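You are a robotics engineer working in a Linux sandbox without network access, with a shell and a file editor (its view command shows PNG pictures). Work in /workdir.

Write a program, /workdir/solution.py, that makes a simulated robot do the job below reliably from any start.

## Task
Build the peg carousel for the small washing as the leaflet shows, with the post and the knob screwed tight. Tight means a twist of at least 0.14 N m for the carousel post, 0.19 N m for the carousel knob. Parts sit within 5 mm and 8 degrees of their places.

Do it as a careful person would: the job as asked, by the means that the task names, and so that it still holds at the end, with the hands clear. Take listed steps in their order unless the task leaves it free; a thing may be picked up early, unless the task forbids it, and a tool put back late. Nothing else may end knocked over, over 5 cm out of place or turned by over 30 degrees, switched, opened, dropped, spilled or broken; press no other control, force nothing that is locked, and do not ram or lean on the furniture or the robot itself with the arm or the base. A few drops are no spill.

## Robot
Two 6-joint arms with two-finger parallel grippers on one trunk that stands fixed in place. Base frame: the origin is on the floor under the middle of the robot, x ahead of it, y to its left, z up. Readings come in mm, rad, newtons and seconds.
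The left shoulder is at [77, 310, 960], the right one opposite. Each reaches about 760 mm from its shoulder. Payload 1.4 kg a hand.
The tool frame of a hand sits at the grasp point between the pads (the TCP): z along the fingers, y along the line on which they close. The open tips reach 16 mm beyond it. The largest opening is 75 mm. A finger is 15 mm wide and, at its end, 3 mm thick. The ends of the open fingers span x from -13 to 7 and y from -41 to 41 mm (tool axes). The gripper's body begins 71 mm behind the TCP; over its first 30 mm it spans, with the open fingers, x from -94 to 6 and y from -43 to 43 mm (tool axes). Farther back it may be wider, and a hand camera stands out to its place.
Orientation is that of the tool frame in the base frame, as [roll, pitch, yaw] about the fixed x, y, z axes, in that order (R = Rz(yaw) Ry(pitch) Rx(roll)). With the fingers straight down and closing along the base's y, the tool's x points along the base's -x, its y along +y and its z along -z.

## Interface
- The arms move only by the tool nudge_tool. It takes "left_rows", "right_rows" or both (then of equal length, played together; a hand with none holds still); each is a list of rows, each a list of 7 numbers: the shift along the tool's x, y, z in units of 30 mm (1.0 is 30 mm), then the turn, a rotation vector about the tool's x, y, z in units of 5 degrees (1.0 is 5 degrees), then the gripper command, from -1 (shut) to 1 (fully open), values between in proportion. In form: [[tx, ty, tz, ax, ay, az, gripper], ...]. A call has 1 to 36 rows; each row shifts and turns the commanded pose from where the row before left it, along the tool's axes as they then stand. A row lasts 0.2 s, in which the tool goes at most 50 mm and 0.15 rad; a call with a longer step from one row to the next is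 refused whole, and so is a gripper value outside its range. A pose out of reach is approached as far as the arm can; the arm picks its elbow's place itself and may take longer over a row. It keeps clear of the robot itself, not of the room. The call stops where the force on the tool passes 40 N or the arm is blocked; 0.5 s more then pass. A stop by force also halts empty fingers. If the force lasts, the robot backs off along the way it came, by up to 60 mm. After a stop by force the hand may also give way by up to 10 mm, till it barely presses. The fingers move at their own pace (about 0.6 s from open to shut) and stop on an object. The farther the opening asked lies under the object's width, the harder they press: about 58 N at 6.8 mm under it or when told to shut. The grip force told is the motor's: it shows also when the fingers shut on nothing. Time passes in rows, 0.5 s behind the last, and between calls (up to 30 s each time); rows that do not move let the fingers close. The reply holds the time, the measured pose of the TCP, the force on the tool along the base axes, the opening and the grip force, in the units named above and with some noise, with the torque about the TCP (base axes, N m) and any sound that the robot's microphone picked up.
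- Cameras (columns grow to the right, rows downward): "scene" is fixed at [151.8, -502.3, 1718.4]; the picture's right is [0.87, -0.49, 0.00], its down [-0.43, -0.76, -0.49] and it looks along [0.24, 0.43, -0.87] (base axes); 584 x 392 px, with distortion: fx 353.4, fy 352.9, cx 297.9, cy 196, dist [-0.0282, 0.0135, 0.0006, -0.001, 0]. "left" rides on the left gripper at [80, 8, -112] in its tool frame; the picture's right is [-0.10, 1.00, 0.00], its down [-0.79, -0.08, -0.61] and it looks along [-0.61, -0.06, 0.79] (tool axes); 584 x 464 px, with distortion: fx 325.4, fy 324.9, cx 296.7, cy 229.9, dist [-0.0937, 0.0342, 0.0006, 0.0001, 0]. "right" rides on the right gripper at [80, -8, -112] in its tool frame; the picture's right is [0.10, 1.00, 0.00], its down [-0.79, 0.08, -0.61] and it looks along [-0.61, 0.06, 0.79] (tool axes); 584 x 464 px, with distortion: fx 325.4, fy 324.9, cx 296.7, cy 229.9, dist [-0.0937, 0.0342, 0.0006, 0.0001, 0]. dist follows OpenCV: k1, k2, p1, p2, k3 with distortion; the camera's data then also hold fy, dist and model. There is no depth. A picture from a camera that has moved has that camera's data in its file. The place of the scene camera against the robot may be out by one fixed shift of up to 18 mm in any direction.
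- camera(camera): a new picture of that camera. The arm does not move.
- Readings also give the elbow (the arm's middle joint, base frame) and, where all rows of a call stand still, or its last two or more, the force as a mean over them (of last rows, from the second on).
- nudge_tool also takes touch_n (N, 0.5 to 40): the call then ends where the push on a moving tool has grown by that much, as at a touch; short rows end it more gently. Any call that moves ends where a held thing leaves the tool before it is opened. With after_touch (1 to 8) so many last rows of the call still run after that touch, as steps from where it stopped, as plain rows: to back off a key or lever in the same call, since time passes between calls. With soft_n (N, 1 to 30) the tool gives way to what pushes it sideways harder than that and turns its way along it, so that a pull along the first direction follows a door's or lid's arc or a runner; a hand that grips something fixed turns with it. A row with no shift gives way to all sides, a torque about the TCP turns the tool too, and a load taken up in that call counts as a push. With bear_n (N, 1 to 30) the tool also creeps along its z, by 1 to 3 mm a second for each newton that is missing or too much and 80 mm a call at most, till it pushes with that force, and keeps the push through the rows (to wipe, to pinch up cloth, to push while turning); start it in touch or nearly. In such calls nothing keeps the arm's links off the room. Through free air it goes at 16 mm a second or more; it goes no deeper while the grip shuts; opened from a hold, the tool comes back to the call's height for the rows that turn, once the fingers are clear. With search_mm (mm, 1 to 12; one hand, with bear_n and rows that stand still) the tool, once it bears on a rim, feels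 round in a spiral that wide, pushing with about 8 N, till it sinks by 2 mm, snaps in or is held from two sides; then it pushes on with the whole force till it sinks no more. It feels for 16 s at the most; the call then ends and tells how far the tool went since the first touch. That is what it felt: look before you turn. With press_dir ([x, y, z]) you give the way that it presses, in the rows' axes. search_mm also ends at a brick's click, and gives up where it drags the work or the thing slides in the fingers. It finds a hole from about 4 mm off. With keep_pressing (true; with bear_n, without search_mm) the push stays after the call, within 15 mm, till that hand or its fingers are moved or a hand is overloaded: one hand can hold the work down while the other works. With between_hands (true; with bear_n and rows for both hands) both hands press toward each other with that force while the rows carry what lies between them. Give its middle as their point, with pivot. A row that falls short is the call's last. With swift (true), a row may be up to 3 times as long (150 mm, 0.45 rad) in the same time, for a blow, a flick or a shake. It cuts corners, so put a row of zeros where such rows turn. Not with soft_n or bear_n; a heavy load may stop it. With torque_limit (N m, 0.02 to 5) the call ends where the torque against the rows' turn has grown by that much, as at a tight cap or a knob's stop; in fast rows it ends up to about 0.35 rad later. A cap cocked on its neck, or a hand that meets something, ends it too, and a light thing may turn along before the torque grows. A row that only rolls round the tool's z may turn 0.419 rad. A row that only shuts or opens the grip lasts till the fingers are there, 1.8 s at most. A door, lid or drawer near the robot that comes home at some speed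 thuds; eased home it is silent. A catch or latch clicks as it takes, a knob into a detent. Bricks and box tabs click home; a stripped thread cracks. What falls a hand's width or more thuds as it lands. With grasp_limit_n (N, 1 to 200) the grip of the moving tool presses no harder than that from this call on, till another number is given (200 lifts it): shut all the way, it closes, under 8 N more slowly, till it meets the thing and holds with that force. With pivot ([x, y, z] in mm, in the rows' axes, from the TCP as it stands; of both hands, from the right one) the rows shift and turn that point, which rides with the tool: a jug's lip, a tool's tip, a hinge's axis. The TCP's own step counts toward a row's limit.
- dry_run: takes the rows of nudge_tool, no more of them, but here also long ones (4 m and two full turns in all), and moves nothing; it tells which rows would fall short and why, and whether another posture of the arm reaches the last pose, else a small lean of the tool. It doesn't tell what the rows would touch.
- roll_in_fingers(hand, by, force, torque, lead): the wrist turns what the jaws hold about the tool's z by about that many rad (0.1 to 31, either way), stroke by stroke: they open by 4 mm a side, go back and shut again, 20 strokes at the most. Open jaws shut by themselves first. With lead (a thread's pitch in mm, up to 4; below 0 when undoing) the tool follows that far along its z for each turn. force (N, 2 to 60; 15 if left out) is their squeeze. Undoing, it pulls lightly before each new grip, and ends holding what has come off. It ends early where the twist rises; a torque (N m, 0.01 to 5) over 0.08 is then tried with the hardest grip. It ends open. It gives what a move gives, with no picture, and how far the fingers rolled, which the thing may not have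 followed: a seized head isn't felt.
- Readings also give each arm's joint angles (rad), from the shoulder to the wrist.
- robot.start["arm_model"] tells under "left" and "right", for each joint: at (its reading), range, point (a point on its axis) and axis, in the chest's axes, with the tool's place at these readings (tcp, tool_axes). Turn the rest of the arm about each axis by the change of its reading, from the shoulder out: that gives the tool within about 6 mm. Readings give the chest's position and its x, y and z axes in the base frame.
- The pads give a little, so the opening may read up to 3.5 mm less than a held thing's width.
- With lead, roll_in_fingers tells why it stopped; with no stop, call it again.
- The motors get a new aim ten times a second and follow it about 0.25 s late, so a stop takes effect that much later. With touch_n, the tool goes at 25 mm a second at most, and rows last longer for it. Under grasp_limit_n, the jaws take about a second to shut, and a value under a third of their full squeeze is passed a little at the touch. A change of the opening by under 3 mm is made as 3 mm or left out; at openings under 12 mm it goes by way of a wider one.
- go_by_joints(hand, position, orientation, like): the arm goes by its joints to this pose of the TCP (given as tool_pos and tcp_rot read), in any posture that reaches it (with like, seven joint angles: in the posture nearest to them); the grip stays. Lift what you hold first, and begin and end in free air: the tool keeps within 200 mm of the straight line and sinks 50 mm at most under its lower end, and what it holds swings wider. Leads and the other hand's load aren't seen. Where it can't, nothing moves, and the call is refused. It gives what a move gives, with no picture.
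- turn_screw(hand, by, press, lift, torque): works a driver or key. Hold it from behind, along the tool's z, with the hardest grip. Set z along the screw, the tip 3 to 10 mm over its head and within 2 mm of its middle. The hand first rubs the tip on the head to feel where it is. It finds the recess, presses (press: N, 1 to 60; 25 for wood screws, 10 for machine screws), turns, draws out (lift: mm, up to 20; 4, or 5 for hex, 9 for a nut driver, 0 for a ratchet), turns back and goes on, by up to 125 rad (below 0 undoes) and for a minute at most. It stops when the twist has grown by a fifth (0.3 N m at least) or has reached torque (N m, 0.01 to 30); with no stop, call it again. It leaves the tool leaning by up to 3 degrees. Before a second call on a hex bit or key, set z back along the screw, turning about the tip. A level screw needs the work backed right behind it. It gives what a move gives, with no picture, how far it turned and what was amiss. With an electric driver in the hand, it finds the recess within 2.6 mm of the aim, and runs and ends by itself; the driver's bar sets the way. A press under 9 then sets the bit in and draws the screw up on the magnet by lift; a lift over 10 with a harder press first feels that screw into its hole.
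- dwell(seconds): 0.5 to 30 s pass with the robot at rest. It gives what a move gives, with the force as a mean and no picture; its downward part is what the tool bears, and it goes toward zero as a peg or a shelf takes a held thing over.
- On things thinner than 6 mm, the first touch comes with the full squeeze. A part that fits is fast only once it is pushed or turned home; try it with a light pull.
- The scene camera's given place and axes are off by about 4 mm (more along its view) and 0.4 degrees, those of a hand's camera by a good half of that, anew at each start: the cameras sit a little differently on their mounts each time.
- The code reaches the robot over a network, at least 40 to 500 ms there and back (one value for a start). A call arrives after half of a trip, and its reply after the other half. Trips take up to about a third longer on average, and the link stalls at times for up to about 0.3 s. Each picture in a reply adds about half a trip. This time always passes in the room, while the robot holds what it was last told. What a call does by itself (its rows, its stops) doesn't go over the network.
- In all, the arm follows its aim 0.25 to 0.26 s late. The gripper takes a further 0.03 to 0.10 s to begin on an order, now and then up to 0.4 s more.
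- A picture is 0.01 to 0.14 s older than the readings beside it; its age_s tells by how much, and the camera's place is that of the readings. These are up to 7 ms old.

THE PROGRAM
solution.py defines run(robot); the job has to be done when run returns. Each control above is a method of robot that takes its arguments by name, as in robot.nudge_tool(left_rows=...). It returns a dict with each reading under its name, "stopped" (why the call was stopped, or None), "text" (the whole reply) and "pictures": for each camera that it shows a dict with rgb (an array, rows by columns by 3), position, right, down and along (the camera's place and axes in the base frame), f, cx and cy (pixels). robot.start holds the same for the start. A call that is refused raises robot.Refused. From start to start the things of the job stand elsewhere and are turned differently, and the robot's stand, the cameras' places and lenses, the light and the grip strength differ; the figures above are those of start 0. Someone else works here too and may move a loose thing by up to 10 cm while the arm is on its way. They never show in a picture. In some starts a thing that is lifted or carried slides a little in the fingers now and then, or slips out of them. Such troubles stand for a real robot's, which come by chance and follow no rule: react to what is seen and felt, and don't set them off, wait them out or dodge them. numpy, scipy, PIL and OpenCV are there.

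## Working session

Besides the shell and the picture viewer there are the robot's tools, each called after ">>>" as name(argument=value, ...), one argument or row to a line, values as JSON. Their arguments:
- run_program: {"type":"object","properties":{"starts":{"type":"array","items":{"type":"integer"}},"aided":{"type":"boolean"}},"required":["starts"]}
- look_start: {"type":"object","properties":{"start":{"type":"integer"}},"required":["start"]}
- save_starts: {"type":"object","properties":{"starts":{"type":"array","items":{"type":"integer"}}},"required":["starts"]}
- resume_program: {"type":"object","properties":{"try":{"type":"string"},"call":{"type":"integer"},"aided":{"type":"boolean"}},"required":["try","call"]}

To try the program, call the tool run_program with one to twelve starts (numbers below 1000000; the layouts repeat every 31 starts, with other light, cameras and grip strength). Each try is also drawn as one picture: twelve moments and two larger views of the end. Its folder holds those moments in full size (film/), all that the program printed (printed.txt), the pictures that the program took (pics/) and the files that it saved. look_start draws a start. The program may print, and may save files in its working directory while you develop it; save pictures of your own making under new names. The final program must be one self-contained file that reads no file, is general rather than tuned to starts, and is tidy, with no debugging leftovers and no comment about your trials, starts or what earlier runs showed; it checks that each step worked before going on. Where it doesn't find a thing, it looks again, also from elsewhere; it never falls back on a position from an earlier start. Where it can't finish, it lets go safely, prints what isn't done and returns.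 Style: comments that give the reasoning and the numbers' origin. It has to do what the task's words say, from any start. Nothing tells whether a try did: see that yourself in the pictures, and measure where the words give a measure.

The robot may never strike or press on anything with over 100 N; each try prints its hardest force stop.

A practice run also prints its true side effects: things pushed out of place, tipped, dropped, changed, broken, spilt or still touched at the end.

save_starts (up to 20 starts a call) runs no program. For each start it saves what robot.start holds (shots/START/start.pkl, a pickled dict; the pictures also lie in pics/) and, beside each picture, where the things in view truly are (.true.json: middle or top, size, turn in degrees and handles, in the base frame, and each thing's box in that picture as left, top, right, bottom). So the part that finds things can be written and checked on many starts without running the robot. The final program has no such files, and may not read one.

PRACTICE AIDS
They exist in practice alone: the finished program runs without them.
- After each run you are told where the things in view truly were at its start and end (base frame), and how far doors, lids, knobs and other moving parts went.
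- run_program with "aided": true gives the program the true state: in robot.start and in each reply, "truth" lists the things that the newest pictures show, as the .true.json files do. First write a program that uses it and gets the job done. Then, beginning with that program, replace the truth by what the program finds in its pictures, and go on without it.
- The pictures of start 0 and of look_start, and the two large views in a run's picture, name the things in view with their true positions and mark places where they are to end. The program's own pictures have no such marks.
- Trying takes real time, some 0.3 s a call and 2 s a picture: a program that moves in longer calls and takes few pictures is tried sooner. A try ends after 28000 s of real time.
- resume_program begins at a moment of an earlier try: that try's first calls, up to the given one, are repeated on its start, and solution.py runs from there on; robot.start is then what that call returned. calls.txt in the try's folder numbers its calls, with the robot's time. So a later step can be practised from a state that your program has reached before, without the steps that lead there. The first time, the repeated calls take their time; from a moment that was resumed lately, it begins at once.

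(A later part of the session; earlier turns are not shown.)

```bash
cd /workdir/dev; cat src/d_world.py
```

```text
# -------------------------------------------------------------------------------- the filter

UNMISTAKABLE = ("foot", "dish", "hub", "disc")  # large, and there is only one of each
# How far (mm, degrees) each fitted part strays from its seat: a quarter of the most that the play of its fit allows.
LOOSENESS = {"dish": (0.4, 0.1), "post": (0.2, 0.08), "hub": (0.25, 0.5), "arm": (0.3, 1.4), "disc": (0.3, 0.5),
             "knob": (0.3, 0.2), "peg": (0.35, 1.2)}
TENON = at(TENON_X, 0, 11)  # about this point an arm rocks in its socket
PEG_TURNS = np.arange(-90, 90, 15)
# A way in which things may have moved as one: by a motion with some noise, both in a frame.
Freedom = collections.namedtuple("Freedom", "things noise frame motion", defaults=[np.eye(4)] * 2)


class Thing:
    """A part or a tray. T is its pose in the base frame, or in the tool frame of the hand that holds it."""

    def __init__(self, kind, T, index):
        self.kind, self.shape, self.T, self.index = kind, SHAPES[kind], T, index
        self.holder = None
        self.fitted = False  # it is on the carousel,
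        self.parent, self.seat = None, None  # at this seat in that part's frame
        self.doubted = False  # it is no longer where T says; it stays an obstacle there till it is found again
        self.sight = None  # what the newest picture showed of it: True, False (it isn't there) or None
        self.unseen = False  # it was fitted, but no picture has shown it in its seat since
        self.turn_known = kind != "peg"  # from afar a peg looks round

    def lies(self):
        return tilt_of(self.T) > 45


class World:
    """An error-state Kalman filter over the poses of all things and the errors of both arms.

    An arm's errors are: an offset of each joint, a shift of its base, the sag of each joint under the
    arm's weight, the seat of its camera, some play in each joint that fades as the arm moves on, and
    the noise of the newest reading.
    """
    OFFSET, SHIFT, SAG, SEAT, PLAY, NOISE = (slice(*s) for s in itertools.pairwise((0, 6, 9, 15, 21, 27, 33)))
    PLAY_SIGMA = np.array([0.1, 0.1, 0.12, 0.15, 0.2, 0.25]) * DEG
    NOISE_SIGMA = np.r_[[0.17] * 3, [0.04 * DEG] * 3]
    # The task gives 2 to 6 degrees at the hand (mostly from the wrist), and 2 mm and 0.25 degrees for a camera.
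    PRIOR = np.r_[np.array([0.7, 1, 1.3, 3, 2.5, 2.5]) * DEG, [9] * 3, 1e-5, 0.003, 0.003, 0.01, 0.01, 0.01,
                  [2.2] * 3, [0.25 * DEG] * 3, PLAY_SIGMA, NOISE_SIGMA]

    def __init__(self, joints):
        self.joints, self.anchors = dict(joints), dict(joints)  # the newest readings, and those that the play holds for
        self.index = {side: np.arange(33) + 33 * k for k, side in enumerate(BASES)}
        self.errors = {side: np.zeros(33) for side in BASES}
        self.cov = np.diag(np.tile(self.PRIOR, 2) ** 2)
        self.things = []
        self.charted = TABLE_Z + 225  # below this height there may be things not yet found; the post is the tallest

    # The arms

    def fading(self, side, q):
        return np.exp(-np.abs(q - self.anchors[side]).sum() / 0.8)

    def bent(self, side, q, torques):
        e = self.errors[side]
        return e[self.OFFSET] + e[self.SAG] * torques + e[self.PLAY] * self.fading(side, q)

    def true_chain(self, side, q):
        """chain() as the arm truly stands when its joints read q."""
        T, points, axes = chain(side, q + self.bent(side, q, weight_torques(*chain(side, q))))
        shift = self.errors[side][self.SHIFT]
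        return moved(T, shift), points + shift, axes

    def tool(self, side):
        return self.true_chain(side, self.joints[side])[0] @ from_step(self.errors[side][self.NOISE])

    def joints_for(self, side, T):
        """What the joints have to read for the tool to be truly at T."""
        true = joints_for(side, moved(T, -self.errors[side][self.SHIFT]))
        torques = weight_torques(*chain(side, true))
        return true - self.bent(side, true - self.bent(side, true, torques), torques)

    def rough_joints(self, side, T):
        e = self.errors[side]
        return joints_for(side, at(*-e[self.SHIFT]) @ T) - e[self.OFFSET]

    def joint_room(self, side, q):
        """The commands end at the joints' read range, and the stops are where the joints truly are."""
        return np.minimum(joint_room(q), joint_room(q + self.errors[side][self.OFFSET] * [0, 0, 0, 1, 1, 1]))

    def forget(self, side, part, keep, sigma):
        index = self.index[side][part]
        self.errors[side][part] *= keep
        self.cov[index] *= keep
        self.cov[:, index] *= keep
        self.cov[index, index] += (1 - keep ** 2) * sigma ** 2

    def follow(self, side, q):
        """Takes a new reading of the joints."""
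        self.forget(side, self.NOISE, 0, self.NOISE_SIGMA)
        self.joints[side] = q

    def anchor(self, side):
        """Lets the play fade by the net way since it was last needed, so that a run-up there and back loses none."""
        if self.anchors[side] is not self.joints[side]:
            self.forget(side, self.PLAY, self.fading(side, self.joints[side]), self.PLAY_SIGMA)
            self.anchors[side] = self.joints[side]

    def tool_rates(self, side):
        """The step of the tool, in its own axes, for a change of the state."""
        self.anchor(side)
        q = self.joints[side]
        T, points, axes = self.true_chain(side, q)
        back = T[:3, :3].T
        J = np.r_[back @ np.cross(axes, T[:3, 3] - points).T, back @ axes.T]
        rates = np.zeros((6, len(self.cov)))
        rates[:, self.index[side]] = np.c_[J, np.r_[back, np.zeros((3, 3))], J * weight_torques(*chain(side, q)),
                                           np.zeros((6, 6)), J, np.eye(6)]
        return rates

    def mount(self, side):
        return MOUNTS[side] @ from_step(self.errors[side][self.SEAT])

    # The things

    def all(self, kind, **state):
        return [t for t in self.things if t.kind == kind and all(getattr(t, k) == v for k, v in state.items())]

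    def one(self, kind):
        return next(iter(self.all(kind)), None)

    def place(self, thing):
        return self.tool(thing.holder) @ thing.T if thing.holder else thing.T

    def unit(self, index):
        return np.eye(len(self.cov))[index]

    def place_rates(self, thing):
        rates = self.unit(thing.index)
        return rates + adjoint(inv(thing.T)) @ self.tool_rates(thing.holder) if thing.holder else rates

    def redefine(self, thing, T, rates, noise, holder=None):
        """Gives a thing a new pose whose error is rates times the state's error, plus noise."""
        row = rates @ self.cov
        own = row @ rates.T + noise
        self.cov[thing.index], self.cov[:, thing.index] = row, row.T
        self.cov[np.ix_(thing.index, thing.index)] = own
        thing.T, thing.holder = T, holder

    def add(self, kind, T, noise):
        thing = Thing(kind, T, np.arange(6) + len(self.cov))
        self.cov = np.pad(self.cov, (0, 6))
        self.things.append(thing)
        self.reset(thing, T, noise)
        return thing

    def remove(self, thing):
        self.cov = np.delete(np.delete(self.cov, thing.index, 0), thing.index, 1)
        self.things.remove(thing)
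        for other in self.things:
            other.index = other.index - 6 * (other.index[0] > thing.index[0])

    def floor(self, point, kind=None):
        """The height on which a part at that point would rest. Till the trays are found, all but the foot is on one."""
        trays = self.all("arm tray") + self.all("peg tray")
        over = any((np.abs(apply(inv(tray.T), point)[:2]) < (130, 165)).all() for tray in trays)
        return TRAY_Z if over or len(trays) < 2 and kind != "foot" else TABLE_Z

    def reset(self, thing, T, noise):
        self.redefine(thing, T, np.zeros((6, len(self.cov))), noise)

    def seat(self, thing, parent, T, noise):
        """The thing now lies at T in its parent's frame."""
        self.redefine(thing, parent.T @ T, adjoint(inv(T)) @ self.unit(parent.index), noise)

    def take(self, thing, side, noise):
        T = inv(self.tool(side)) @ self.place(thing)
        self.redefine(thing, T, self.place_rates(thing) - adjoint(inv(T)) @ self.tool_rates(side), noise, side)

    def leave(self, thing, noise):
        self.redefine(thing, self.place(thing), self.place_rates(thing), noise)

    def loosen(self, things, noise, frame=None, motion=np.eye(4)):
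        """The things have moved as one body, by a motion with that noise, both in the given frame."""
        frame = things[0].T if frame is None else frame
        rates = np.zeros((len(self.cov), 6))
        for thing in things:
            T = frame @ motion @ inv(frame) @ thing.T
            thing.T = pose(rot(rotvec(T[:3, :3])), T[:3, 3])  # the detour keeps rounding errors from growing
            rates[thing.index] = adjoint(inv(thing.T) @ frame)
        self.cov += rates @ noise @ rates.T

    def update(self, model, info, pull, rounds=1):
        """Takes in a measurement by its normal equations; model tells what it should read and its rates.

        A first view may tilt the camera by 5 degrees, too much for one linear step, so there may be more rounds.
        """
        change = np.zeros(len(self.cov))
        for left in range(rounds, 0, -1):
            reading, rates = model()
            across = self.cov @ rates.T
            gain = across @ np.linalg.inv(np.eye(len(info)) + info @ rates @ across)
            step = gain @ (pull - info @ (reading - rates @ change)) - change
            if left == 1:
                self.cov -= gain @ info @ across.T
            for side in BASES:
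                self.errors[side] += step[self.index[side]]
            axes = np.eye(len(self.cov))  # a thing's error is kept in its own axes, and these turn with it
            for thing in self.things:
                motion = from_step(step[thing.index])
                thing.T = thing.T @ motion
                axes[np.ix_(thing.index, thing.index)] = np.kron(np.eye(2), motion[:3, :3].T)
            change, self.cov = axes @ (change + step), axes @ (self.cov + self.cov.T) @ axes.T / 2

    # Pictures

    def in_camera(self, side, thing):
        """A thing's pose in a hand camera's frame and its rates; the tool frame itself for no thing."""
        mount = self.mount(side)
        if thing is None:
            T, rates = inv(mount), np.zeros((6, len(self.cov)))
        elif thing.holder == side:
            T, rates = inv(mount) @ thing.T, self.unit(thing.index)
        else:
            T = inv(self.tool(side) @ mount) @ self.place(thing)
            rates = self.place_rates(thing) - adjoint(inv(mount @ T)) @ self.tool_rates(side)
        return T, rates - adjoint(inv(T)) @ self.unit(self.index[side][self.SEAT])

    def bodies(self, side, openings, but=()):
        """All that may hide something from a hand's camera, with the poses in that camera's frame."""
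        back = inv(self.tool(side) @ self.mount(side))
        return ([(cached(hand_outline, round(openings[s])), back @ self.tool(s)) for s in BASES]
                + [(t.shape, back @ self.place(t)) for t in self.things if t not in but and t.kind != "leaflet"])

    def fit(self, picture, side, thing, others, shape=None):
        T, rates = self.in_camera(side, thing)
        fit = Fit(picture, shape or thing.shape, T, rates @ self.cov @ rates.T, others)
        fit.side, fit.thing = side, thing
        return fit

    def see(self, picture, side, openings, focus=(), most=8):
        """Fits the things in focus, those held and so many of the largest that a hand camera's picture shows."""
        for thing in self.things:
            thing.sight = None
            if thing.holder:
                self.loosen([thing], spread(0.08, 0.08), np.eye(4))
        if openings[side] > 40:
            fit = self.fit(picture, side, None, [], shape=finger_edges(openings[side]))
            if fit.quality > 0.55:
                self.accept(fit)
        sizes = {}
        for thing in self.things:
            T = self.in_camera(side, thing)[0]
            points = seen_edges(picture, thing.shape, T, self.bodies(side, openings, [thing]))[0]
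            if len(points) >= 12 and np.linalg.norm(T[:3, 3]) < (600 if thing.kind in UNMISTAKABLE else 470):
                sizes[thing] = np.sum(thing.shape.spacing / apply(T, points)[:, 2]) * (thing.kind != "leaflet")
        order = sorted(filter(sizes.get, sizes), key=sizes.get, reverse=True)
        order = order[:most] + [t for t in order[most:] if t in focus or t.holder]
        # Each fit narrows the search for the next, so those that might take a neighbour for themselves come last.
        for thing in sorted(order, key=lambda t: t.kind not in UNMISTAKABLE):
            others = self.bodies(side, openings, [thing])
            fit = self.fit(picture, side, thing, others)
            if fit.count >= 12 and not fit.good() and (thing in focus or thing.holder):
                fit = self.fit_wider(picture, side, thing, others) or fit
            if fit.count >= 12:
                thing.sight = fit.good(0.7 if thing.doubted else 0)
                if thing.sight:
                    self.accept(fit)
                    thing.unseen = False
                loose = not thing.holder and not thing.fitted and not (thing.kind == "foot" and self.carousel()[1:])
                if thing.shape.colour and loose and fit.share() > 0.5:
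                    thing.doubted = not thing.sight and (thing.doubted or fit.quality < 0.33 or fit.colour < 0.12)
        picture.pose = self.tool(side) @ self.mount(side)

    def carousel(self):
        return self.all("foot") + [t for t in self.things if t.fitted]

    def rotor(self):
        """The parts that turn on the post."""
        return [t for t in self.things if t.fitted and t.kind in ("hub", "arm", "peg")]

    def spun(self, thing, angle):
        """Where a thing would be with the hub turned by that angle."""
        if angle and thing in self.rotor():
            hub = self.one("hub").T
            return hub @ at(yaw=angle) @ inv(hub) @ thing.T
        return self.place(thing)

    def freedoms(self, thing):
        """The ways in which a thing may have moved unseen, the likeliest first."""
        if thing.holder:  # it slides, or it swings between the pads
            return [Freedom([thing], spread(5, 4))] + [Freedom([thing], spread([3, 0.5, 3], [1, 4, 1]), motion=turn(y=s * angle))
                                                       for angle in range(12, 61, 12) for s in (-1, 1)]
        if thing not in self.carousel():
            return [Freedom([thing], spread([7, 7, 0], [0, 0, 7]), at(*thing.T[:3, 3]))]
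        slid = [Freedom(self.carousel(), spread([mm, mm, 0], 0), self.one("foot").T) for mm in (7, 18)]
        if thing.kind == "post":  # its two long edges would match any others
            return []
        if thing not in self.rotor():
            return slid
        spun = Freedom(self.rotor(), spread(0, [0, 0, 12 if thing.kind == "hub" else 5]), self.one("hub").T)
        if thing.kind == "hub":
            return [spun, *slid]
        if thing.kind == "arm":
            return [Freedom([thing, *self.all("peg", parent=thing)], spread(0.5, 3), thing.T @ TENON), spun]
        return [Freedom([thing], spread([1, 1, 5], 3), thing.T), spun]

    def fit_wider(self, picture, side, thing, others):
        """Looks for a thing as if it had moved in each of the ways that it can; None if it hasn't."""
        T, rates = self.in_camera(side, thing)
        for freedom in self.freedoms(thing):
            frame = inv(thing.T) @ freedom.frame
            A, change = adjoint(frame @ inv(freedom.motion)), frame @ freedom.motion @ inv(frame)
            fit = Fit(picture, thing.shape, T @ change, rates @ self.cov @ rates.T + A @ freedom.noise @ A.T, others)
            if fit.good(0.62 if np.allclose(change, np.eye(4)) else 0.7):
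                self.loosen(*freedom)
                return self.fit(picture, side, thing, others)
        return None

    def turn_merits(self, picture, side, openings, peg, turned=0):
        """How well a picture suits a peg that is turned about its axis by each of PEG_TURNS less that angle."""
        T, others = self.in_camera(side, peg)[0], self.bodies(side, openings, [peg])
        return np.array([Fit(picture, peg.shape, T @ at(yaw=angle - turned), spread([0.7, 0.7, 0.3], [0.3, 0.3, 5]), others).quality
                         for angle in PEG_TURNS])

    def twist(self, peg, angle):
        """A peg is turned about its axis by that much against what was thought."""
        T = at(yaw=angle)
        self.redefine(peg, peg.T @ T, adjoint(inv(T)) @ self.unit(peg.index), spread(0.3, [0.3, 0.3, 6]), peg.holder)
        peg.turn_known = True

    def sweep(self, picture, side, openings, things, motions):
        """Of these motions (base frame), the one after which most of the things' cores show their colour."""
        frames = inv(self.tool(side) @ self.mount(side)) @ np.array(motions)
        hands, hits, shown = self.bodies(side, openings, self.things), 0, 0
        for thing in things:
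            X = np.concatenate([apply(T @ thing.T, thing.shape.core) for T in frames])
            u, tint, seen = picture.pixels(X), np.zeros(len(X)), np.zeros(len(X))
            index = np.flatnonzero(picture.shows(u) & (X[:, 2] > 20))
            index = index[unhidden(X[index], hands)]
            tint[index], seen[index] = picture.colour_map(thing.shape.colour)[tuple(u[index].round().astype(int).T[::-1])], 1
            hits, shown = hits + tint.reshape(len(frames), -1).sum(1), shown + seen.reshape(len(frames), -1).sum(1)
        lengths = np.array([np.linalg.norm(apply(T, things[0].T[:3, 3]) - things[0].T[:3, 3]) for T in motions])
        return motions[np.argmax(hits / (shown + 8) - lengths / 4000)]  # of equal matches, the nearest

    def relocate(self, picture, side, openings):
        """Searches a picture for a carousel that was pushed by up to 11 cm or spun; tells whether it showed."""
        dish, arms = self.one("dish"), self.all("arm", fitted=True)

        def arms_show():
            sights = [arm.sight for arm in arms]
            return not arms or sights.count(True) > sights.count(False)

        self.see(picture, side, openings, [dish], 20)
        if not dish.sight:
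            shifts = [at(x, y) for x in range(-110, 111, 5) for y in range(-110, 111, 5)]
            self.loosen(self.carousel(), 0 * np.eye(6), np.eye(4), self.sweep(picture, side, openings, [dish], shifts))
            self.shaken(8)
            self.see(picture, side, openings, [dish, *self.rotor()[:1]], 0)
        if dish.sight and not arms_show():
            hub = self.one("hub").T
            spins = [hub @ at(yaw=angle) @ inv(hub) for angle in range(-180, 180, 2)]
            coloured = [t for t in self.rotor() if t.kind != "hub"]
            self.loosen(self.rotor(), 0 * np.eye(6), np.eye(4), self.sweep(picture, side, openings, coloured, spins))
            self.shaken(0, 2)
            self.see(picture, side, openings, [dish, *self.rotor()], 0)
        return dish.sight and arms_show()

    def fasten(self, thing, parent, seat):
        """A thing that was held now sits on the carousel. An arm hangs down as far as its tenon's play allows."""
        thing.T = parent.T @ seat @ (TENON @ turn(y=3.5) @ inv(TENON) if thing.kind == "arm" else np.eye(4))
        thing.parent, thing.seat, thing.fitted, thing.holder = parent, seat, True, None
        self.things.append(self.things.pop(self.things.index(thing)))  # so each part comes after its parent
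        self.shaken(0.3, 2)

    def shaken(self, mm, degrees=0):
        """The carousel was touched: it may have slid that far, and its hub may have turned that much.

        Each part is seated anew, where it seemed to be within the play of its fit, so errors can't pile up.
        """
        self.loosen(self.carousel(), spread([mm, mm, 0], 0), self.one("foot").T)
        for thing, T in [(t, inv(t.parent.T) @ t.T) for t in self.carousel()[1:]]:
            pivot, (shift, tilt) = TENON if thing.kind == "arm" else np.eye(4), LOOSENESS[thing.kind]
            noise = spread(shift, [tilt, tilt, tilt if thing.kind in YAW_SIGMA else 0.01])
            if thing.kind == "hub":
                thing.seat = at(*thing.seat[:3, 3], yaw_of(T))
                noise[5, 5] = (degrees * DEG) ** 2 + min(self.cov[thing.index[5], thing.index[5]], (2 * DEG) ** 2)
            most = 4 * np.sqrt(noise.diagonal())
            T = thing.seat @ pivot @ from_step(np.clip(to_step(inv(thing.seat @ pivot) @ T @ pivot), -most, most)) @ inv(pivot)
            self.seat(thing, thing.parent, T, adjoint(pivot) @ noise @ adjoint(pivot).T)

    def accept(self, fit):
        """Takes in a fit, but with no more weight than the shapes' accuracy of about 0.15 mm deserves.

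        Beyond 230 mm the blur counts for more than that, and it makes all things of a picture err alike.
        """
        centre = fit.points.mean(0)
        size = 2 * np.sqrt(((fit.points - centre) ** 2).sum(1).mean())
        ray = centre - inv(fit.guess)[:3, 3]
        error = 0.15 * max(np.linalg.norm(ray) / 230, 1) ** 2 * (3 if fit.thing and not fit.thing.turn_known else 1)
        floor = spread(0.55 * error, error / size / DEG)
        # The post's distance would rest on its width alone, which blur and shade change by some percent.
        floor[:3, :3] += np.outer(ray, ray) * (0.06 if fit.shape is SHAPES["post"] else error / size) ** 2
        A = adjoint(at(*centre))
        damping = np.linalg.inv(np.eye(6) + fit.info @ A @ floor @ A.T)

        def model():
            T, rates = self.in_camera(fit.side, fit.thing)
            change = inv(fit.guess) @ T
            return to_step(change), np.kron(np.eye(2), change[:3, :3]) @ rates

        self.update(model, damping @ fit.info, damping @ fit.pull, 3 if np.linalg.norm(fit.step[:3]) > 1 else 1)


CACHE = {}


def cached(function, *arguments):
    key = (function, arguments)
    if key not in CACHE:
        CACHE[key] = function(*arguments)
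    return CACHE[key]
```

```bash
cd /workdir/dev; sed -n 1,250p src/h_job.py
```

```text
# ----------------------------------------------------------------------------------- the job

ORDER = ("dish", "post", "hub", "arm", "disc", "knob", "peg")
# For each screwed part: the twist (N m) that the task asks for, and the length of its thread as the pictures show it sink.
SCREWED = {"post": (0.14, 6.0), "knob": (0.19, 7.2)}
PITCH = 1.25
# For each part: what it sits on, and how high on that.
STACK = {"dish": ("foot", 20), "post": ("foot", 24), "hub": ("post", 150), "disc": ("hub", 38), "knob": ("post", 202)}


class Builder(Mover):
    """The steps of the leaflet."""
    # Spots that cover the table as far as the hands reach, with the middle of each hand's half first.
    SPOTS = {"left": [(370, 490), (500, 490), (280, 490), (400, 620), (400, 360), (460, 220), (560, 350), (540, 630), (300, 200)],
             "right": [(370, -110), (480, 20), (280, -110), (520, -130), (380, -240), (480, 180), (300, 20), (520, -260)]}

    def __init__(self, robot):
        super().__init__(robot)
        self.done = set()  # the foot once it is placed, the screwed parts once they are tight, and the inspection
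        self.turned = dict.fromkeys(SCREWED, 0)

    # Finding

    def missing(self):
        counts = {**KIT, **dict.fromkeys(TRAYS, 1)}
        return [kind for kind, count in counts.items() if len(self.world.all(kind, doubted=False)) < count]

    def scan(self, hand, spot, distance, least_share, heading):
        """Looks at a spot and searches the picture for all that is missing; tells where it isn't sure."""
        try:
            if abs(hand.other.tool()[1, 3] - spot[1]) < 330:
                self.make_way(hand)
            self.watch(hand, np.array([*spot[:2], TRAY_Z + 15]), distance, 0, heading)
        except NoWay:
            return []
        picture = self.rig.shoot(hand)
        self.world.see(picture, hand.side, self.rig.openings(), most=30)
        finder = Finder(self.world, picture, hand.side, self.rig.openings(), least_share)
        finder.find_all()
        note("missing", self.missing(), np.array(finder.hints).round())
        return finder.hints

    def explore(self, hand, kinds, spots, least_share=0.8):
        """Views these spots, and from nearer whatever they hint at, till none of kinds is missing."""
        followed = []
        for spot in spots:
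            distance = 280
            while spot is not None and set(kinds) & set(self.missing()):
                ahead = least_share > 0.7 and distance == 280  # the first views show the parts' long sides
                hints = self.scan(hand, spot, distance, least_share, 0 if ahead else None)
                hints = [p for p in hints if np.linalg.norm(p - BASES[hand.side]) < 650
                         and all(np.linalg.norm(p - q) > 60 for q in followed)]
                spot, distance = next(iter(hints), None), 210
                followed += hints[:1]

    def survey(self):
        """The hands keep over the post's height till it is found, as all other parts are low."""
        world, left, right = self.world, self.hands["left"], self.hands["right"]
        self.explore(right, ("dish", "hub", "disc", "peg", "post", "foot"), self.SPOTS["right"])
        if world.one("post"):
            world.charted = TABLE_Z + 80
            self.fence()
        if world.one("foot"):  # seen by both hands, it ties their errors together
            self.scan(left, world.one("foot").T[:3, 3], 260, 0.8, 0)
        self.explore(left, ("arm", "knob", "foot"), self.SPOTS["left"])
        for hand in (left, right):
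            self.explore(hand, self.missing(), self.SPOTS[hand.side], 0.5)
        if not all(world.one(kind) for kind in ("foot", "post", "peg tray")):
            raise Trouble("not found: " + ", ".join(self.missing()))
        self.fence()
        world.charted = TABLE_Z

    def fence(self):
        """The leaflet stands behind the foot, beyond the trays; a wall along their far edges keeps the hands off it."""
        world = self.world
        far = max(apply(t.T, t.shape.corners)[:, 0].max() for t in world.things if t.kind in (*TRAYS, "foot"))
        T = at(far + 5, world.one("foot").T[1, 3] if world.one("foot") else 200, TABLE_Z)
        world.reset(world.one("leaflet") or world.add("leaflet", T, np.zeros((6, 6))), T, np.zeros((6, 6)))

    def search(self):
        """Finds again what was moved or dropped: round where it was last, then all over the table."""
        world = self.world
        for thing in [t for t in world.things if t.doubted]:
            spot = thing.T[:3, 3]
            nearer = sorted(self.hands.values(), key=lambda h: np.linalg.norm(spot - BASES[h.side]))
            for hand, turned in ((nearer[0], 0), (nearer[0], 50), (nearer[0], -50), (nearer[1], 0)):
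                if thing in world.things and thing.doubted:
                    hints = self.scan(hand, spot, 270, 0.7, bearing(spot - BASES[hand.side]) + turned)
                    self.explore(hand, [thing.kind], hints[:1], 0.6)
            for hand in nearer:
                self.explore(hand, [thing.kind], self.SPOTS[hand.side], 0.5)
        for thing in [t for t in world.things if t.doubted]:
            thing.doubted, thing.unseen = False, True  # the work goes on if a part went in and is nowhere else
            if not thing.fitted:
                world.remove(thing)
        for peg in world.all("peg", turn_known=False):
            if not peg.lies():
                self.read_turn(peg)

    def read_turn(self, peg):
        """Tells how a peg that stands free is turned, from near by and from up to four sides."""
        first, merits = peg.T, np.zeros(len(PEG_TURNS))
        for hand in itertools.islice(self.view_free(apply(peg.T, (0, 0, 25)), 170, 45), 4):
            picture, = self.rig.look([hand], peg)
            merits += self.world.turn_merits(picture, hand.side, self.rig.openings(), peg, yaw_of(inv(first) @ peg.T))
            best = PEG_TURNS[merits.argmax()]
            note("turn", merits)
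            self.world.twist(peg, best - yaw_of(inv(first) @ peg.T))
            if merits.max() > merits[np.abs(wrap(PEG_TURNS - best, 180)) > 20].max() + 0.15:
                return

    def view_free(self, point, distance, pitch):
        """Yields a free hand each time it has got to a new view of a point."""
        hands = sorted((h for h in self.hands.values() if not h.held), key=lambda h: np.linalg.norm(point - h.tool()[:3, 3]))
        for turned, hand in itertools.product((0, 55, -55), hands):
            try:
                self.watch(hand, point, distance, pitch, bearing(point - BASES[hand.side]) + turned)
            except NoWay:
                continue
            yield hand

    def locate(self):
        """Makes sure of where the carousel stands and how it is turned."""
        for hand in self.view_free(self.world.one("dish").T[:3, 3] + 110 * UP, 290, 20):
            if self.world.relocate(self.rig.shoot(hand), hand.side, self.rig.openings()):
                return
        raise Trouble("the carousel can't be made out")

    def confirm(self, thing):
        """Makes sure that a part has stayed in its seat; if no view shows it there, it is searched for."""
        views = self.view_free(apply(thing.T, thing.shape.middle), 210, 35)
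        while not thing.sight and (hand := next(views, None)):
            self.rig.look([hand], thing, *self.world.carousel()[:2])
        if not thing.sight:
            thing.doubted = True
            self.search()
            if thing not in self.world.things:
                raise Trouble(f"the {thing.kind} has come off")

    def inspect(self):
        """Makes sure that all pegs still hang in their eyes; the knob holds the other parts."""
        self.locate()
        for peg in [t for t in self.world.all("peg") if not t.sight]:
            self.confirm(peg)
        self.done.add("inspection")

    # The foot

    def place_foot(self):
        """The arms are short, so the foot is slid to where both hands reach all that has to go on it."""
        self.search()
        world, foot = self.world, self.world.one("foot")
        if foot is None:
            raise Trouble("the foot can't be found")
        room = [(t.shape, inv(t.T)) for t in world.things if t is not foot]

        def effort(T):
            total = 0
            for kind, z in (("dish", 20), ("post", 30), ("hub", 174), ("disc", 212), ("knob", 232), ("arm", 178), ("peg", 162)):
                out = {"arm": 31 - TENON_X, "peg": 31 - TENON_X + EYE_X}.get(kind, 0)
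                seats = [T @ at(z=z, yaw=yaw) @ at(out) for yaw in range(0, 360, 20)]
                costs = [[c.min() for _, _, c in self.costs(hand, world.all(kind), seats)] for hand in self.hands.values()]
                costs = np.minimum(np.min(costs, 0), [150 if t.lies() else 1000 for t in world.all(kind)])
                total += costs.max(initial=0) + costs.sum() / 6
            # The carousel is 150 mm in radius, and beside it the hand needs 85 mm to get down to the last parts.
            nearest = min((apart(T, t.T) for t in world.all("peg") + world.all("arm")), default=235)
            return total + max(235 - nearest, 0) + 0.03 * apart(T, foot.T)

        def way_clear(T):
            rim = foot.shape.skin[foot.shape.skin[:, 2] < 20][::3]
            points = np.concatenate([apply(P, rim) for P in between(foot.T, T)])
            return all(shape.distance(apply(back, points)).min() > 4 for shape, back in room)

        places = [T for T in self.free_places(foot, [at(yaw=yaw_of(foot.T))], 20) if T[2, 3] == TABLE_Z and way_clear(T)]
        efforts = [effort(T) for T in places + [foot.T]]
        goal = (places + [foot.T])[np.argmin(efforts)]
        note("foot", foot.T[:2, 3], goal[:2, 3], min(efforts), efforts[-1], len(places))
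        if apart(goal, foot.T) > 15:
            self.drag_foot(goal)
        self.done.add("foot")

    def drag_foot(self, goal):
        """Slides the foot by its stud. It takes about 12 N, at which the soft arm trails by some 50 mm."""
        world, foot = self.world, self.world.one("foot")
        plan = self.plan([foot], [Target(world, None, goal)])
        if plan is None:
            raise Trouble("no hand can slide the foot")
        hand, _, grasp, _ = plan
        self.grip(hand, foot, grasp)
        aim = world.place(foot)
        for _ in range(6):
            rest = (goal[:3, 3] - world.place(foot)[:3, 3]) * [1, 1, 0]
            if np.linalg.norm(rest) < 8 or not hand.holds():
                break
            aim = moved(aim, rest)
            hand.slide(raised(aim, 10) @ grasp.T, 10)

        def here():
            return at(*world.place(foot)[:2, 3], TABLE_Z, yaw_of(world.place(foot)))

        for _ in range(2):  # takes the pull off, so that the hand doesn't spring on when it opens
            hand.slide(here() @ grasp.T, 10)
        world.reset(foot, here(), spread([3, 3, 0.05], [0.03, 0.03, 0.01]))
        self.let_go(hand)
        self.rig.look([hand], foot)
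        foot.doubted = not foot.sight
        if foot.doubted or apart(foot.T, goal) > 20:
            raise Trouble("the foot didn't get to its place")

    # Mounting

    def targets(self, kind):
        """The free places for a kind of part, with the hub spun by each angle that it may be."""
        world, spins, toll = self.world, (0,), 30
        if kind == "arm":
            places = [(world.one("hub"), T @ at(-TENON_X, 0, 4)) for T in SOCKETS]
            spins = range(-170, 181, 10) if world.all("arm", fitted=True) else spins
        elif kind == "peg":  # should the knob clamp the hub, a spin the other way would undo the screws
            places = [(arm, at(EYE_X, 0, -16, yaw)) for arm in world.all("arm") for yaw in (0, 180)]
            spins, toll = range(-180, 1, 10), 60
        else:
            height = STACK[kind][1] + (SCREWED[kind][1] if kind in SCREWED else 0)
            places = [(world.one(STACK[kind][0]), at(z=height, yaw=yaw)) for yaw in range(0, 360, 15)]
        targets = []
        for parent, T in places:
            gap = min((apart(parent.T @ T, t.T) for t in world.all(kind, fitted=True)), default=50)
            if gap > 20:  # arms side by side leave room at the other sockets for a hand that comes level
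                targets += [Target(world, parent, T, a, (toll + abs(a) / 5) * (a != 0) + 10 * (kind == "arm" and gap > 110))
                            for a in spins]
        return targets

    def choices(self, kind):
        """The loose parts to choose from, in groups. A lying arm goes in as early as it can, while there is room."""
        loose = self.world.all(kind, fitted=False)

        def covers(upper, lower):
            points = np.concatenate([apply(raised(lower.T, z), lower.shape.skin) for z in (6, 14, 22, 30)])
            return upper is not lower and upper.shape.distance(apply(inv(upper.T), points)).min() < 3

        lying = [t for t in loose if t.lies()]
        free = [t for t in lying if not any(covers(upper, t) for upper in loose)]
        above = [t for t in loose if t not in lying and any(covers(t, lower) for lower in lying)]
        standing = [t for t in loose if t not in lying]
        return [group for group in ([free] if self.world.all("arm", fitted=True) else []) + [above, standing, free, lying] if group]

    def fetch(self, kind):
        """Takes a part that can then be brought to a free place, spinning the hub or re-laying the part if need be."""
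        for _ in range(8):
```

```bash
cd /workdir/dev; sed -n 250,540p src/h_job.py
```

```text
        for _ in range(8):
            self.search()
            targets = self.targets(kind)
            for things in self.choices(kind):
                plan = self.plan(things, targets) or self.plan_relay(things, targets)
                if plan:
                    break
            else:
                raise Trouble(f"no {kind} is to be found where a hand can take it")
            hand, thing, grasp, target = plan
            if target.spin:
                self.spin(target.spin)
                continue
            self.take(hand, thing, grasp)
            if target.parent:
                return hand
            self.set_down(hand, target.T)
        raise Trouble(f"the {kind} can't be brought within reach")

    def plan_relay(self, things, targets):
        """A plan that lays a part down at a free place, from where a hand can then bring it to one of targets."""
        for thing in things:
            rest = at(z=-self.world.floor(thing.T[:3, 3])) @ at(*-thing.T[:2, 3]) @ thing.T
            if not thing.lies() and thing.kind in ("peg", "post"):
                continue  # they would topple
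            rest = RESTS["arm"][2][0] if thing.kind == "arm" and not thing.lies() else rest
            yaws = range(0, 360, 30) if thing.kind in ("arm", "peg", "post") else (0,)
            ghosts = [Thing(thing.kind, T, None) for T in self.free_places(thing, [at(yaw=a) @ rest for a in yaws], 45)]
            if not ghosts:
                continue
            hands, extra = self.hands.values(), np.array([[target.cost] for target in targets])
            second = np.min([[(c + extra).min() for _, _, c in self.costs(h, ghosts, [t.T for t in targets])] for h in hands], 0)
            first = np.min([next(self.costs(h, [thing], [g.T for g in ghosts]))[2].min(1) for h in hands], 0)
            for k in np.argsort(first + second)[:40]:
                if first[k] + second[k] < np.inf and self.plan([ghosts[k]], targets, ignore=[thing]):
                    plan = self.plan([thing], [Target(self.world, None, ghosts[k].T)])
                    if plan:
                        note("relay", ghosts[k].T[:3, 3])
                        return plan
        return None

    def best_target(self, hand):
        """The easiest free place for the part as it now sits in the fingers."""
        thing, drop = hand.held, HEIGHTS[hand.held.kind][1]
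        local, options = cached(hand_balls, round(hand.width + 16)), []
        for target in self.targets(thing.kind):
            T = target.T @ inv(thing.T)
            poses = [raised(T, 3), raised(T, 3) @ BACK, raised(T, drop)]
            if thing.kind in SCREWED:  # a place from which the thread can be started is better
                target.cost += min(strain(hand, [target.T @ at(yaw=-45) @ inv(thing.T)]), 50)
            options.append((strain(hand, poses, 0.012) + target.cost + 50 * (target.spin != 0) + self.whim(), poses, target))
        least, best, plan_spin = np.inf, None, functools.cache(self.plan_spin)
        for cost, poses, target in sorted(options, key=lambda o: o[0]):
            if cost < least and all(Room(hand, (), (), target.spin).clearance(hand.joints(T), local) > 0 for T in poses):
                cost += self.drawback(hand, target, thing.kind, inv(thing.T))
                if cost < least and (not target.spin or plan_spin(target.spin)):
                    least, best = cost, target
        if best is None:
            raise NoWay(f"the {thing.kind} sits so in the fingers that it can't be brought in")
        note("target", least, best.spin, best.drawbacks[hand])
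        return best

    def mount(self, kind):
        world = self.world
        hand = next((h for h in self.hands.values() if h.held), None) or self.fetch(kind)
        thing, target = hand.held, self.best_target(hand)
        for _ in range(3):
            if target.spin:
                self.spin(target.spin)
                target = self.best_target(hand)
        if target.spin:
            raise NoWay(f"no place for the {kind} comes within reach")
        parent, seat, insertion = target.parent, target.seat, Insertion(self, hand, target, *HEIGHTS[kind][1:])
        self.misses.append((hand, target.T))  # the list is cleared once the step is done
        insertion.run()
        if kind in SCREWED:
            with contextlib.suppress(NoWay):
                self.park(hand.other)  # the turn needs the room
                insertion.eyes = [hand]
            self.turned[kind] = self.start_thread(hand, parent.T @ raised(seat, -2))
        world.fasten(thing, parent, seat)
        self.let_go(hand)
        self.rig.look(insertion.eyes, thing, *insertion.guides)
        note("after", thing.sight, to_step(inv(parent.T @ seat) @ thing.T) / [1, 1, 1, DEG, DEG, DEG])
        self.confirm(thing)

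    # Screwing

    def start_thread(self, hand, T):
        """Turns the held part on as far as the wrist goes, so that it can't topple when it is let go."""
        room, local = Room(hand), cached(hand_balls, round(hand.width + 16))
        poses = (T @ at(yaw=-angle) @ inv(hand.held.T) for angle in range(0, 121, 4))
        poses = list(itertools.takewhile(lambda P: strain(hand, (P, P @ BACK)) < np.inf and all(
            room.clearance(hand.joints(Q), local) > 0 for Q in (P, P @ BACK)), poses))
        note("start thread", 4 * len(poses))
        if len(poses) < 4:
            return 0
        hand.glide(poses + poses[-1:])
        return 4 * (len(poses) - 1)

    def plan_strokes(self, thing):
        """The hand, pitch and headings (falling, as a screw is tightened) of the longest clear stroke."""
        best = (0,)
        centre, local = at(*thing.T[:3, 3]), cached(hand_balls, ROUND_GRIPS[thing.kind][0] + 14)
        for hand, pitch in itertools.product(self.hands.values(), range(0, 51, 5)):
            room = Room(hand, [thing], ())
            headings = bearing(centre[:3, 3] - BASES[hand.side]) + np.arange(90, -91, -6)

            def free(heading):
                T = centre @ round_grip(thing.kind, heading, pitch)
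                return strain(hand, (T, raised(T, 12), raised(T, -10))) < np.inf and room.clearance(hand.joints(T), local) > 0.5

            for usable, run in itertools.groupby(headings, free):
                run = list(run)
                if usable and len(run) - pitch / 10 > best[0]:
                    best = (len(run) - pitch / 10, hand, pitch, run)
        if best[0] < 2:
            raise Trouble(f"no hand can turn the {thing.kind}")
        return best[1:]

    def screw(self, kind):
        """Runs a part down in long strokes, and once the twist rises, turns it on in small steps till it is tight.

        The robot's own stop on torque is too coarse for twists as small as its joints' friction. So the twist is read
        at rest after each piece of a stroke, less what it read while the thread ran free.
        """
        world, thing = self.world, self.world.one(kind)
        (twist_asked, length), width = SCREWED[kind], ROUND_GRIPS[kind][0]
        guides = world.all("dish") + world.all("disc", fitted=True)
        hand, pitch, headings = self.plan_strokes(thing)
        note("strokes", hand.side, pitch, headings[0], headings[-1])
        middle, twists = headings[len(headings) // 2], []

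        def grasp(heading, press=0):
            return at(*thing.T[:3, 3] - press * UP) @ round_grip(kind, heading, pitch)

        def stroke(start, end, pace, press=0):
            if hand.glide([grasp(h, press) for h in np.linspace(start, end, 2 + int(abs(end - start) / pace))[1:]]):
                raise Trouble("the hand met something")

        def look():
            """The knob drags the arms round, so they are left out."""
            self.rig.look([hand], *guides, thing, most=0 if kind == "knob" else 8)
            if not any(guide.sight for guide in guides):
                raise Trouble("the carousel isn't where it was")

        def rest():
            """The mm of thread that should be left."""
            return max(length - PITCH * self.turned[kind] / 360, 0)

        def tighten():
            """One stroke with shut fingers; tells where it ended and whether the part is tight."""
            heading, snug = headings[0], False
            while heading > headings[-1] and len(twists) < 30:
                angle = min(5 if snug else 20 if rest() < 1.6 else 90, heading - headings[-1])
                # The bare foot turns along at about 0.1 N m; each mm of pressing (2 N) adds some 0.03 N m to that.
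                press = (min(5 + 0.7 * len(twists), 10) if snug else 2.5) if kind == "post" else 0.5
                stroke(heading, heading - angle, 2 if snug else 7.5, press)
                heading, self.turned[kind] = heading - angle, self.turned[kind] + angle
                twist = hand.reading("ft_torque")[2] - np.median(hand.idle_twists)
                note("piece", self.turned[kind], twist, hand.reading("ft_torque"), hand.reading("contact_force"))
                if rest() > 1.6:
                    hand.idle_twists.append(hand.reading("ft_torque")[2])
                elif snug or twist > 0.09:  # a free run scatters by 0.04 N m
                    twists.append(twist)
                    # Where the pads slip before the full margin is reached, the mean of several readings has to do.
                    if twist > twist_asked + (0.06 if snug else 0.14) or len(twists) > 12 and np.mean(twists[-6:]) > twist_asked + 0.015:
                        return heading, True
                    snug = twist > 0.09
            return heading, False

        self.make_way(hand)
        hand.travel(raised(grasp(middle), 12), 75)
        look()
        self.confirm(thing)
        hand.asked = width + 16
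        hand.arrive(grasp(middle))
        heading, most = middle, max(self.turned[kind], 360 * length / PITCH) + 720
        while self.turned[kind] < most and len(twists) < 30:
            stroke(heading, headings[0], 7.5)
            hand.set_opening(0)
            if abs(hand.reading("opening") - width + 1) > 3.2:
                raise Trouble(f"the fingers missed the {kind}")
            heading, tight = tighten()
            hand.set_opening(75 if tight else width + 16)
            thing.seat = at(z=STACK[kind][1] + (0 if tight else rest()))
            world.shaken(3 if twists else 1, 5)
            if tight:
                print(f"The {kind} is tight at {twists[-1]:.2f} N m.")
                self.done.add(kind)
                hand.slide(hand.tool() @ BACK)
                for arm in world.all("arm", fitted=True):  # the clamp has levelled them
                    arm.T = arm.parent.T @ arm.seat
                return self.locate()
            look()
            note("height", thing.T[:3, 3])
        raise Trouble(f"the {kind} doesn't get tight")

    # The whole

    def recover(self, give_back):
        """After a trouble: notes what was dropped, frees the hands and, if so told, puts back what they hold."""
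        world = self.world
        for hand in self.hands.values():
            if self.failures > 1:  # a false fit may have misled the filter, so it gets some doubt back
                world.forget(hand.side, slice(0, 21), 0.99, world.PRIOR[:21])
            thing = hand.held
            if thing:
                self.rig.look([hand])
                if not hand.holds() or thing.sight is False and thing.kind == "dish":
                    T = world.place(thing)
                    world.reset(thing, at(*T[:2, 3], world.floor(T[:3, 3]), yaw_of(T)), spread([5, 5, 0.5], [1, 1, 5]))
                    thing.doubted, thing = True, None
            if thing is None and hand.asked < 10:
                hand.set_opening(hand.reading("opening") + 16)
            if Room(hand, (), ()).clearance(world.joints[hand.side], hand.outline()) < 4:
                T = raised(hand.tool(), HEIGHTS[thing.kind][1]) if thing else hand.tool() @ BACK
                if hand.reaches(T):
                    hand.slide(T, 6)
        if world.all("dish", fitted=True):
            with contextlib.suppress(Trouble):
                self.locate()
        for hand in self.hands.values():
            if hand.held and give_back:
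                self.give_back(hand)

    def next_step(self):
        """The name and the doing of the first step of the leaflet that isn't done."""
        if "foot" not in self.done:
            return "placing the foot", self.place_foot
        for kind in ORDER:
            if len(self.world.all(kind, fitted=True)) < KIT[kind]:
                return f"fitting the {kind}", lambda: self.mount(kind)
            if kind in SCREWED and kind not in self.done:
                return f"tightening the {kind}", lambda: self.screw(kind)
        return None if "inspection" in self.done else ("the last look", self.inspect)

    def build(self):
        self.survey()
        for _ in range(70):  # there are 21 steps
            if not self.next_step():
                return
            name, step = self.next_step()
            note("=====", name)
            try:
                step()
                self.failures, self.misses = 0, []
            except Trouble as trouble:
                print(f"{name}: {trouble}")
                note("TROUBLE", trouble)
                self.failures += 1
                if self.failures == 8:
                    return
                with contextlib.suppress(Trouble):
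                    self.recover(give_back=self.failures % (2 if isinstance(trouble, NoWay) else 4) == 0)

    def finish(self):
        """Puts down what is still held, takes the hands away and tells what is left to do."""
        for hand in self.hands.values():
            with contextlib.suppress(Trouble):
                if hand.held:
                    self.recover(give_back=True)
        for hand in [*self.hands.values()] * 2:  # one may have to wait for the other
            with contextlib.suppress(Trouble):
                self.park(hand)
        unseen = ", ".join(t.kind for t in self.world.things if t.unseen)
        if self.next_step():
            print(f"Not done: {self.next_step()[0]} and all after it.")
        else:
            print(f"Fitted, but not to be seen in its place: {unseen}." if unseen else "The carousel is built.")


def run(robot):
    builder = Builder(robot)
    try:
        builder.build()
    except (Trouble, robot.Refused) as trouble:
        print(f"Stopped: {trouble}")
    builder.finish()


def note(*words):
    pass
```

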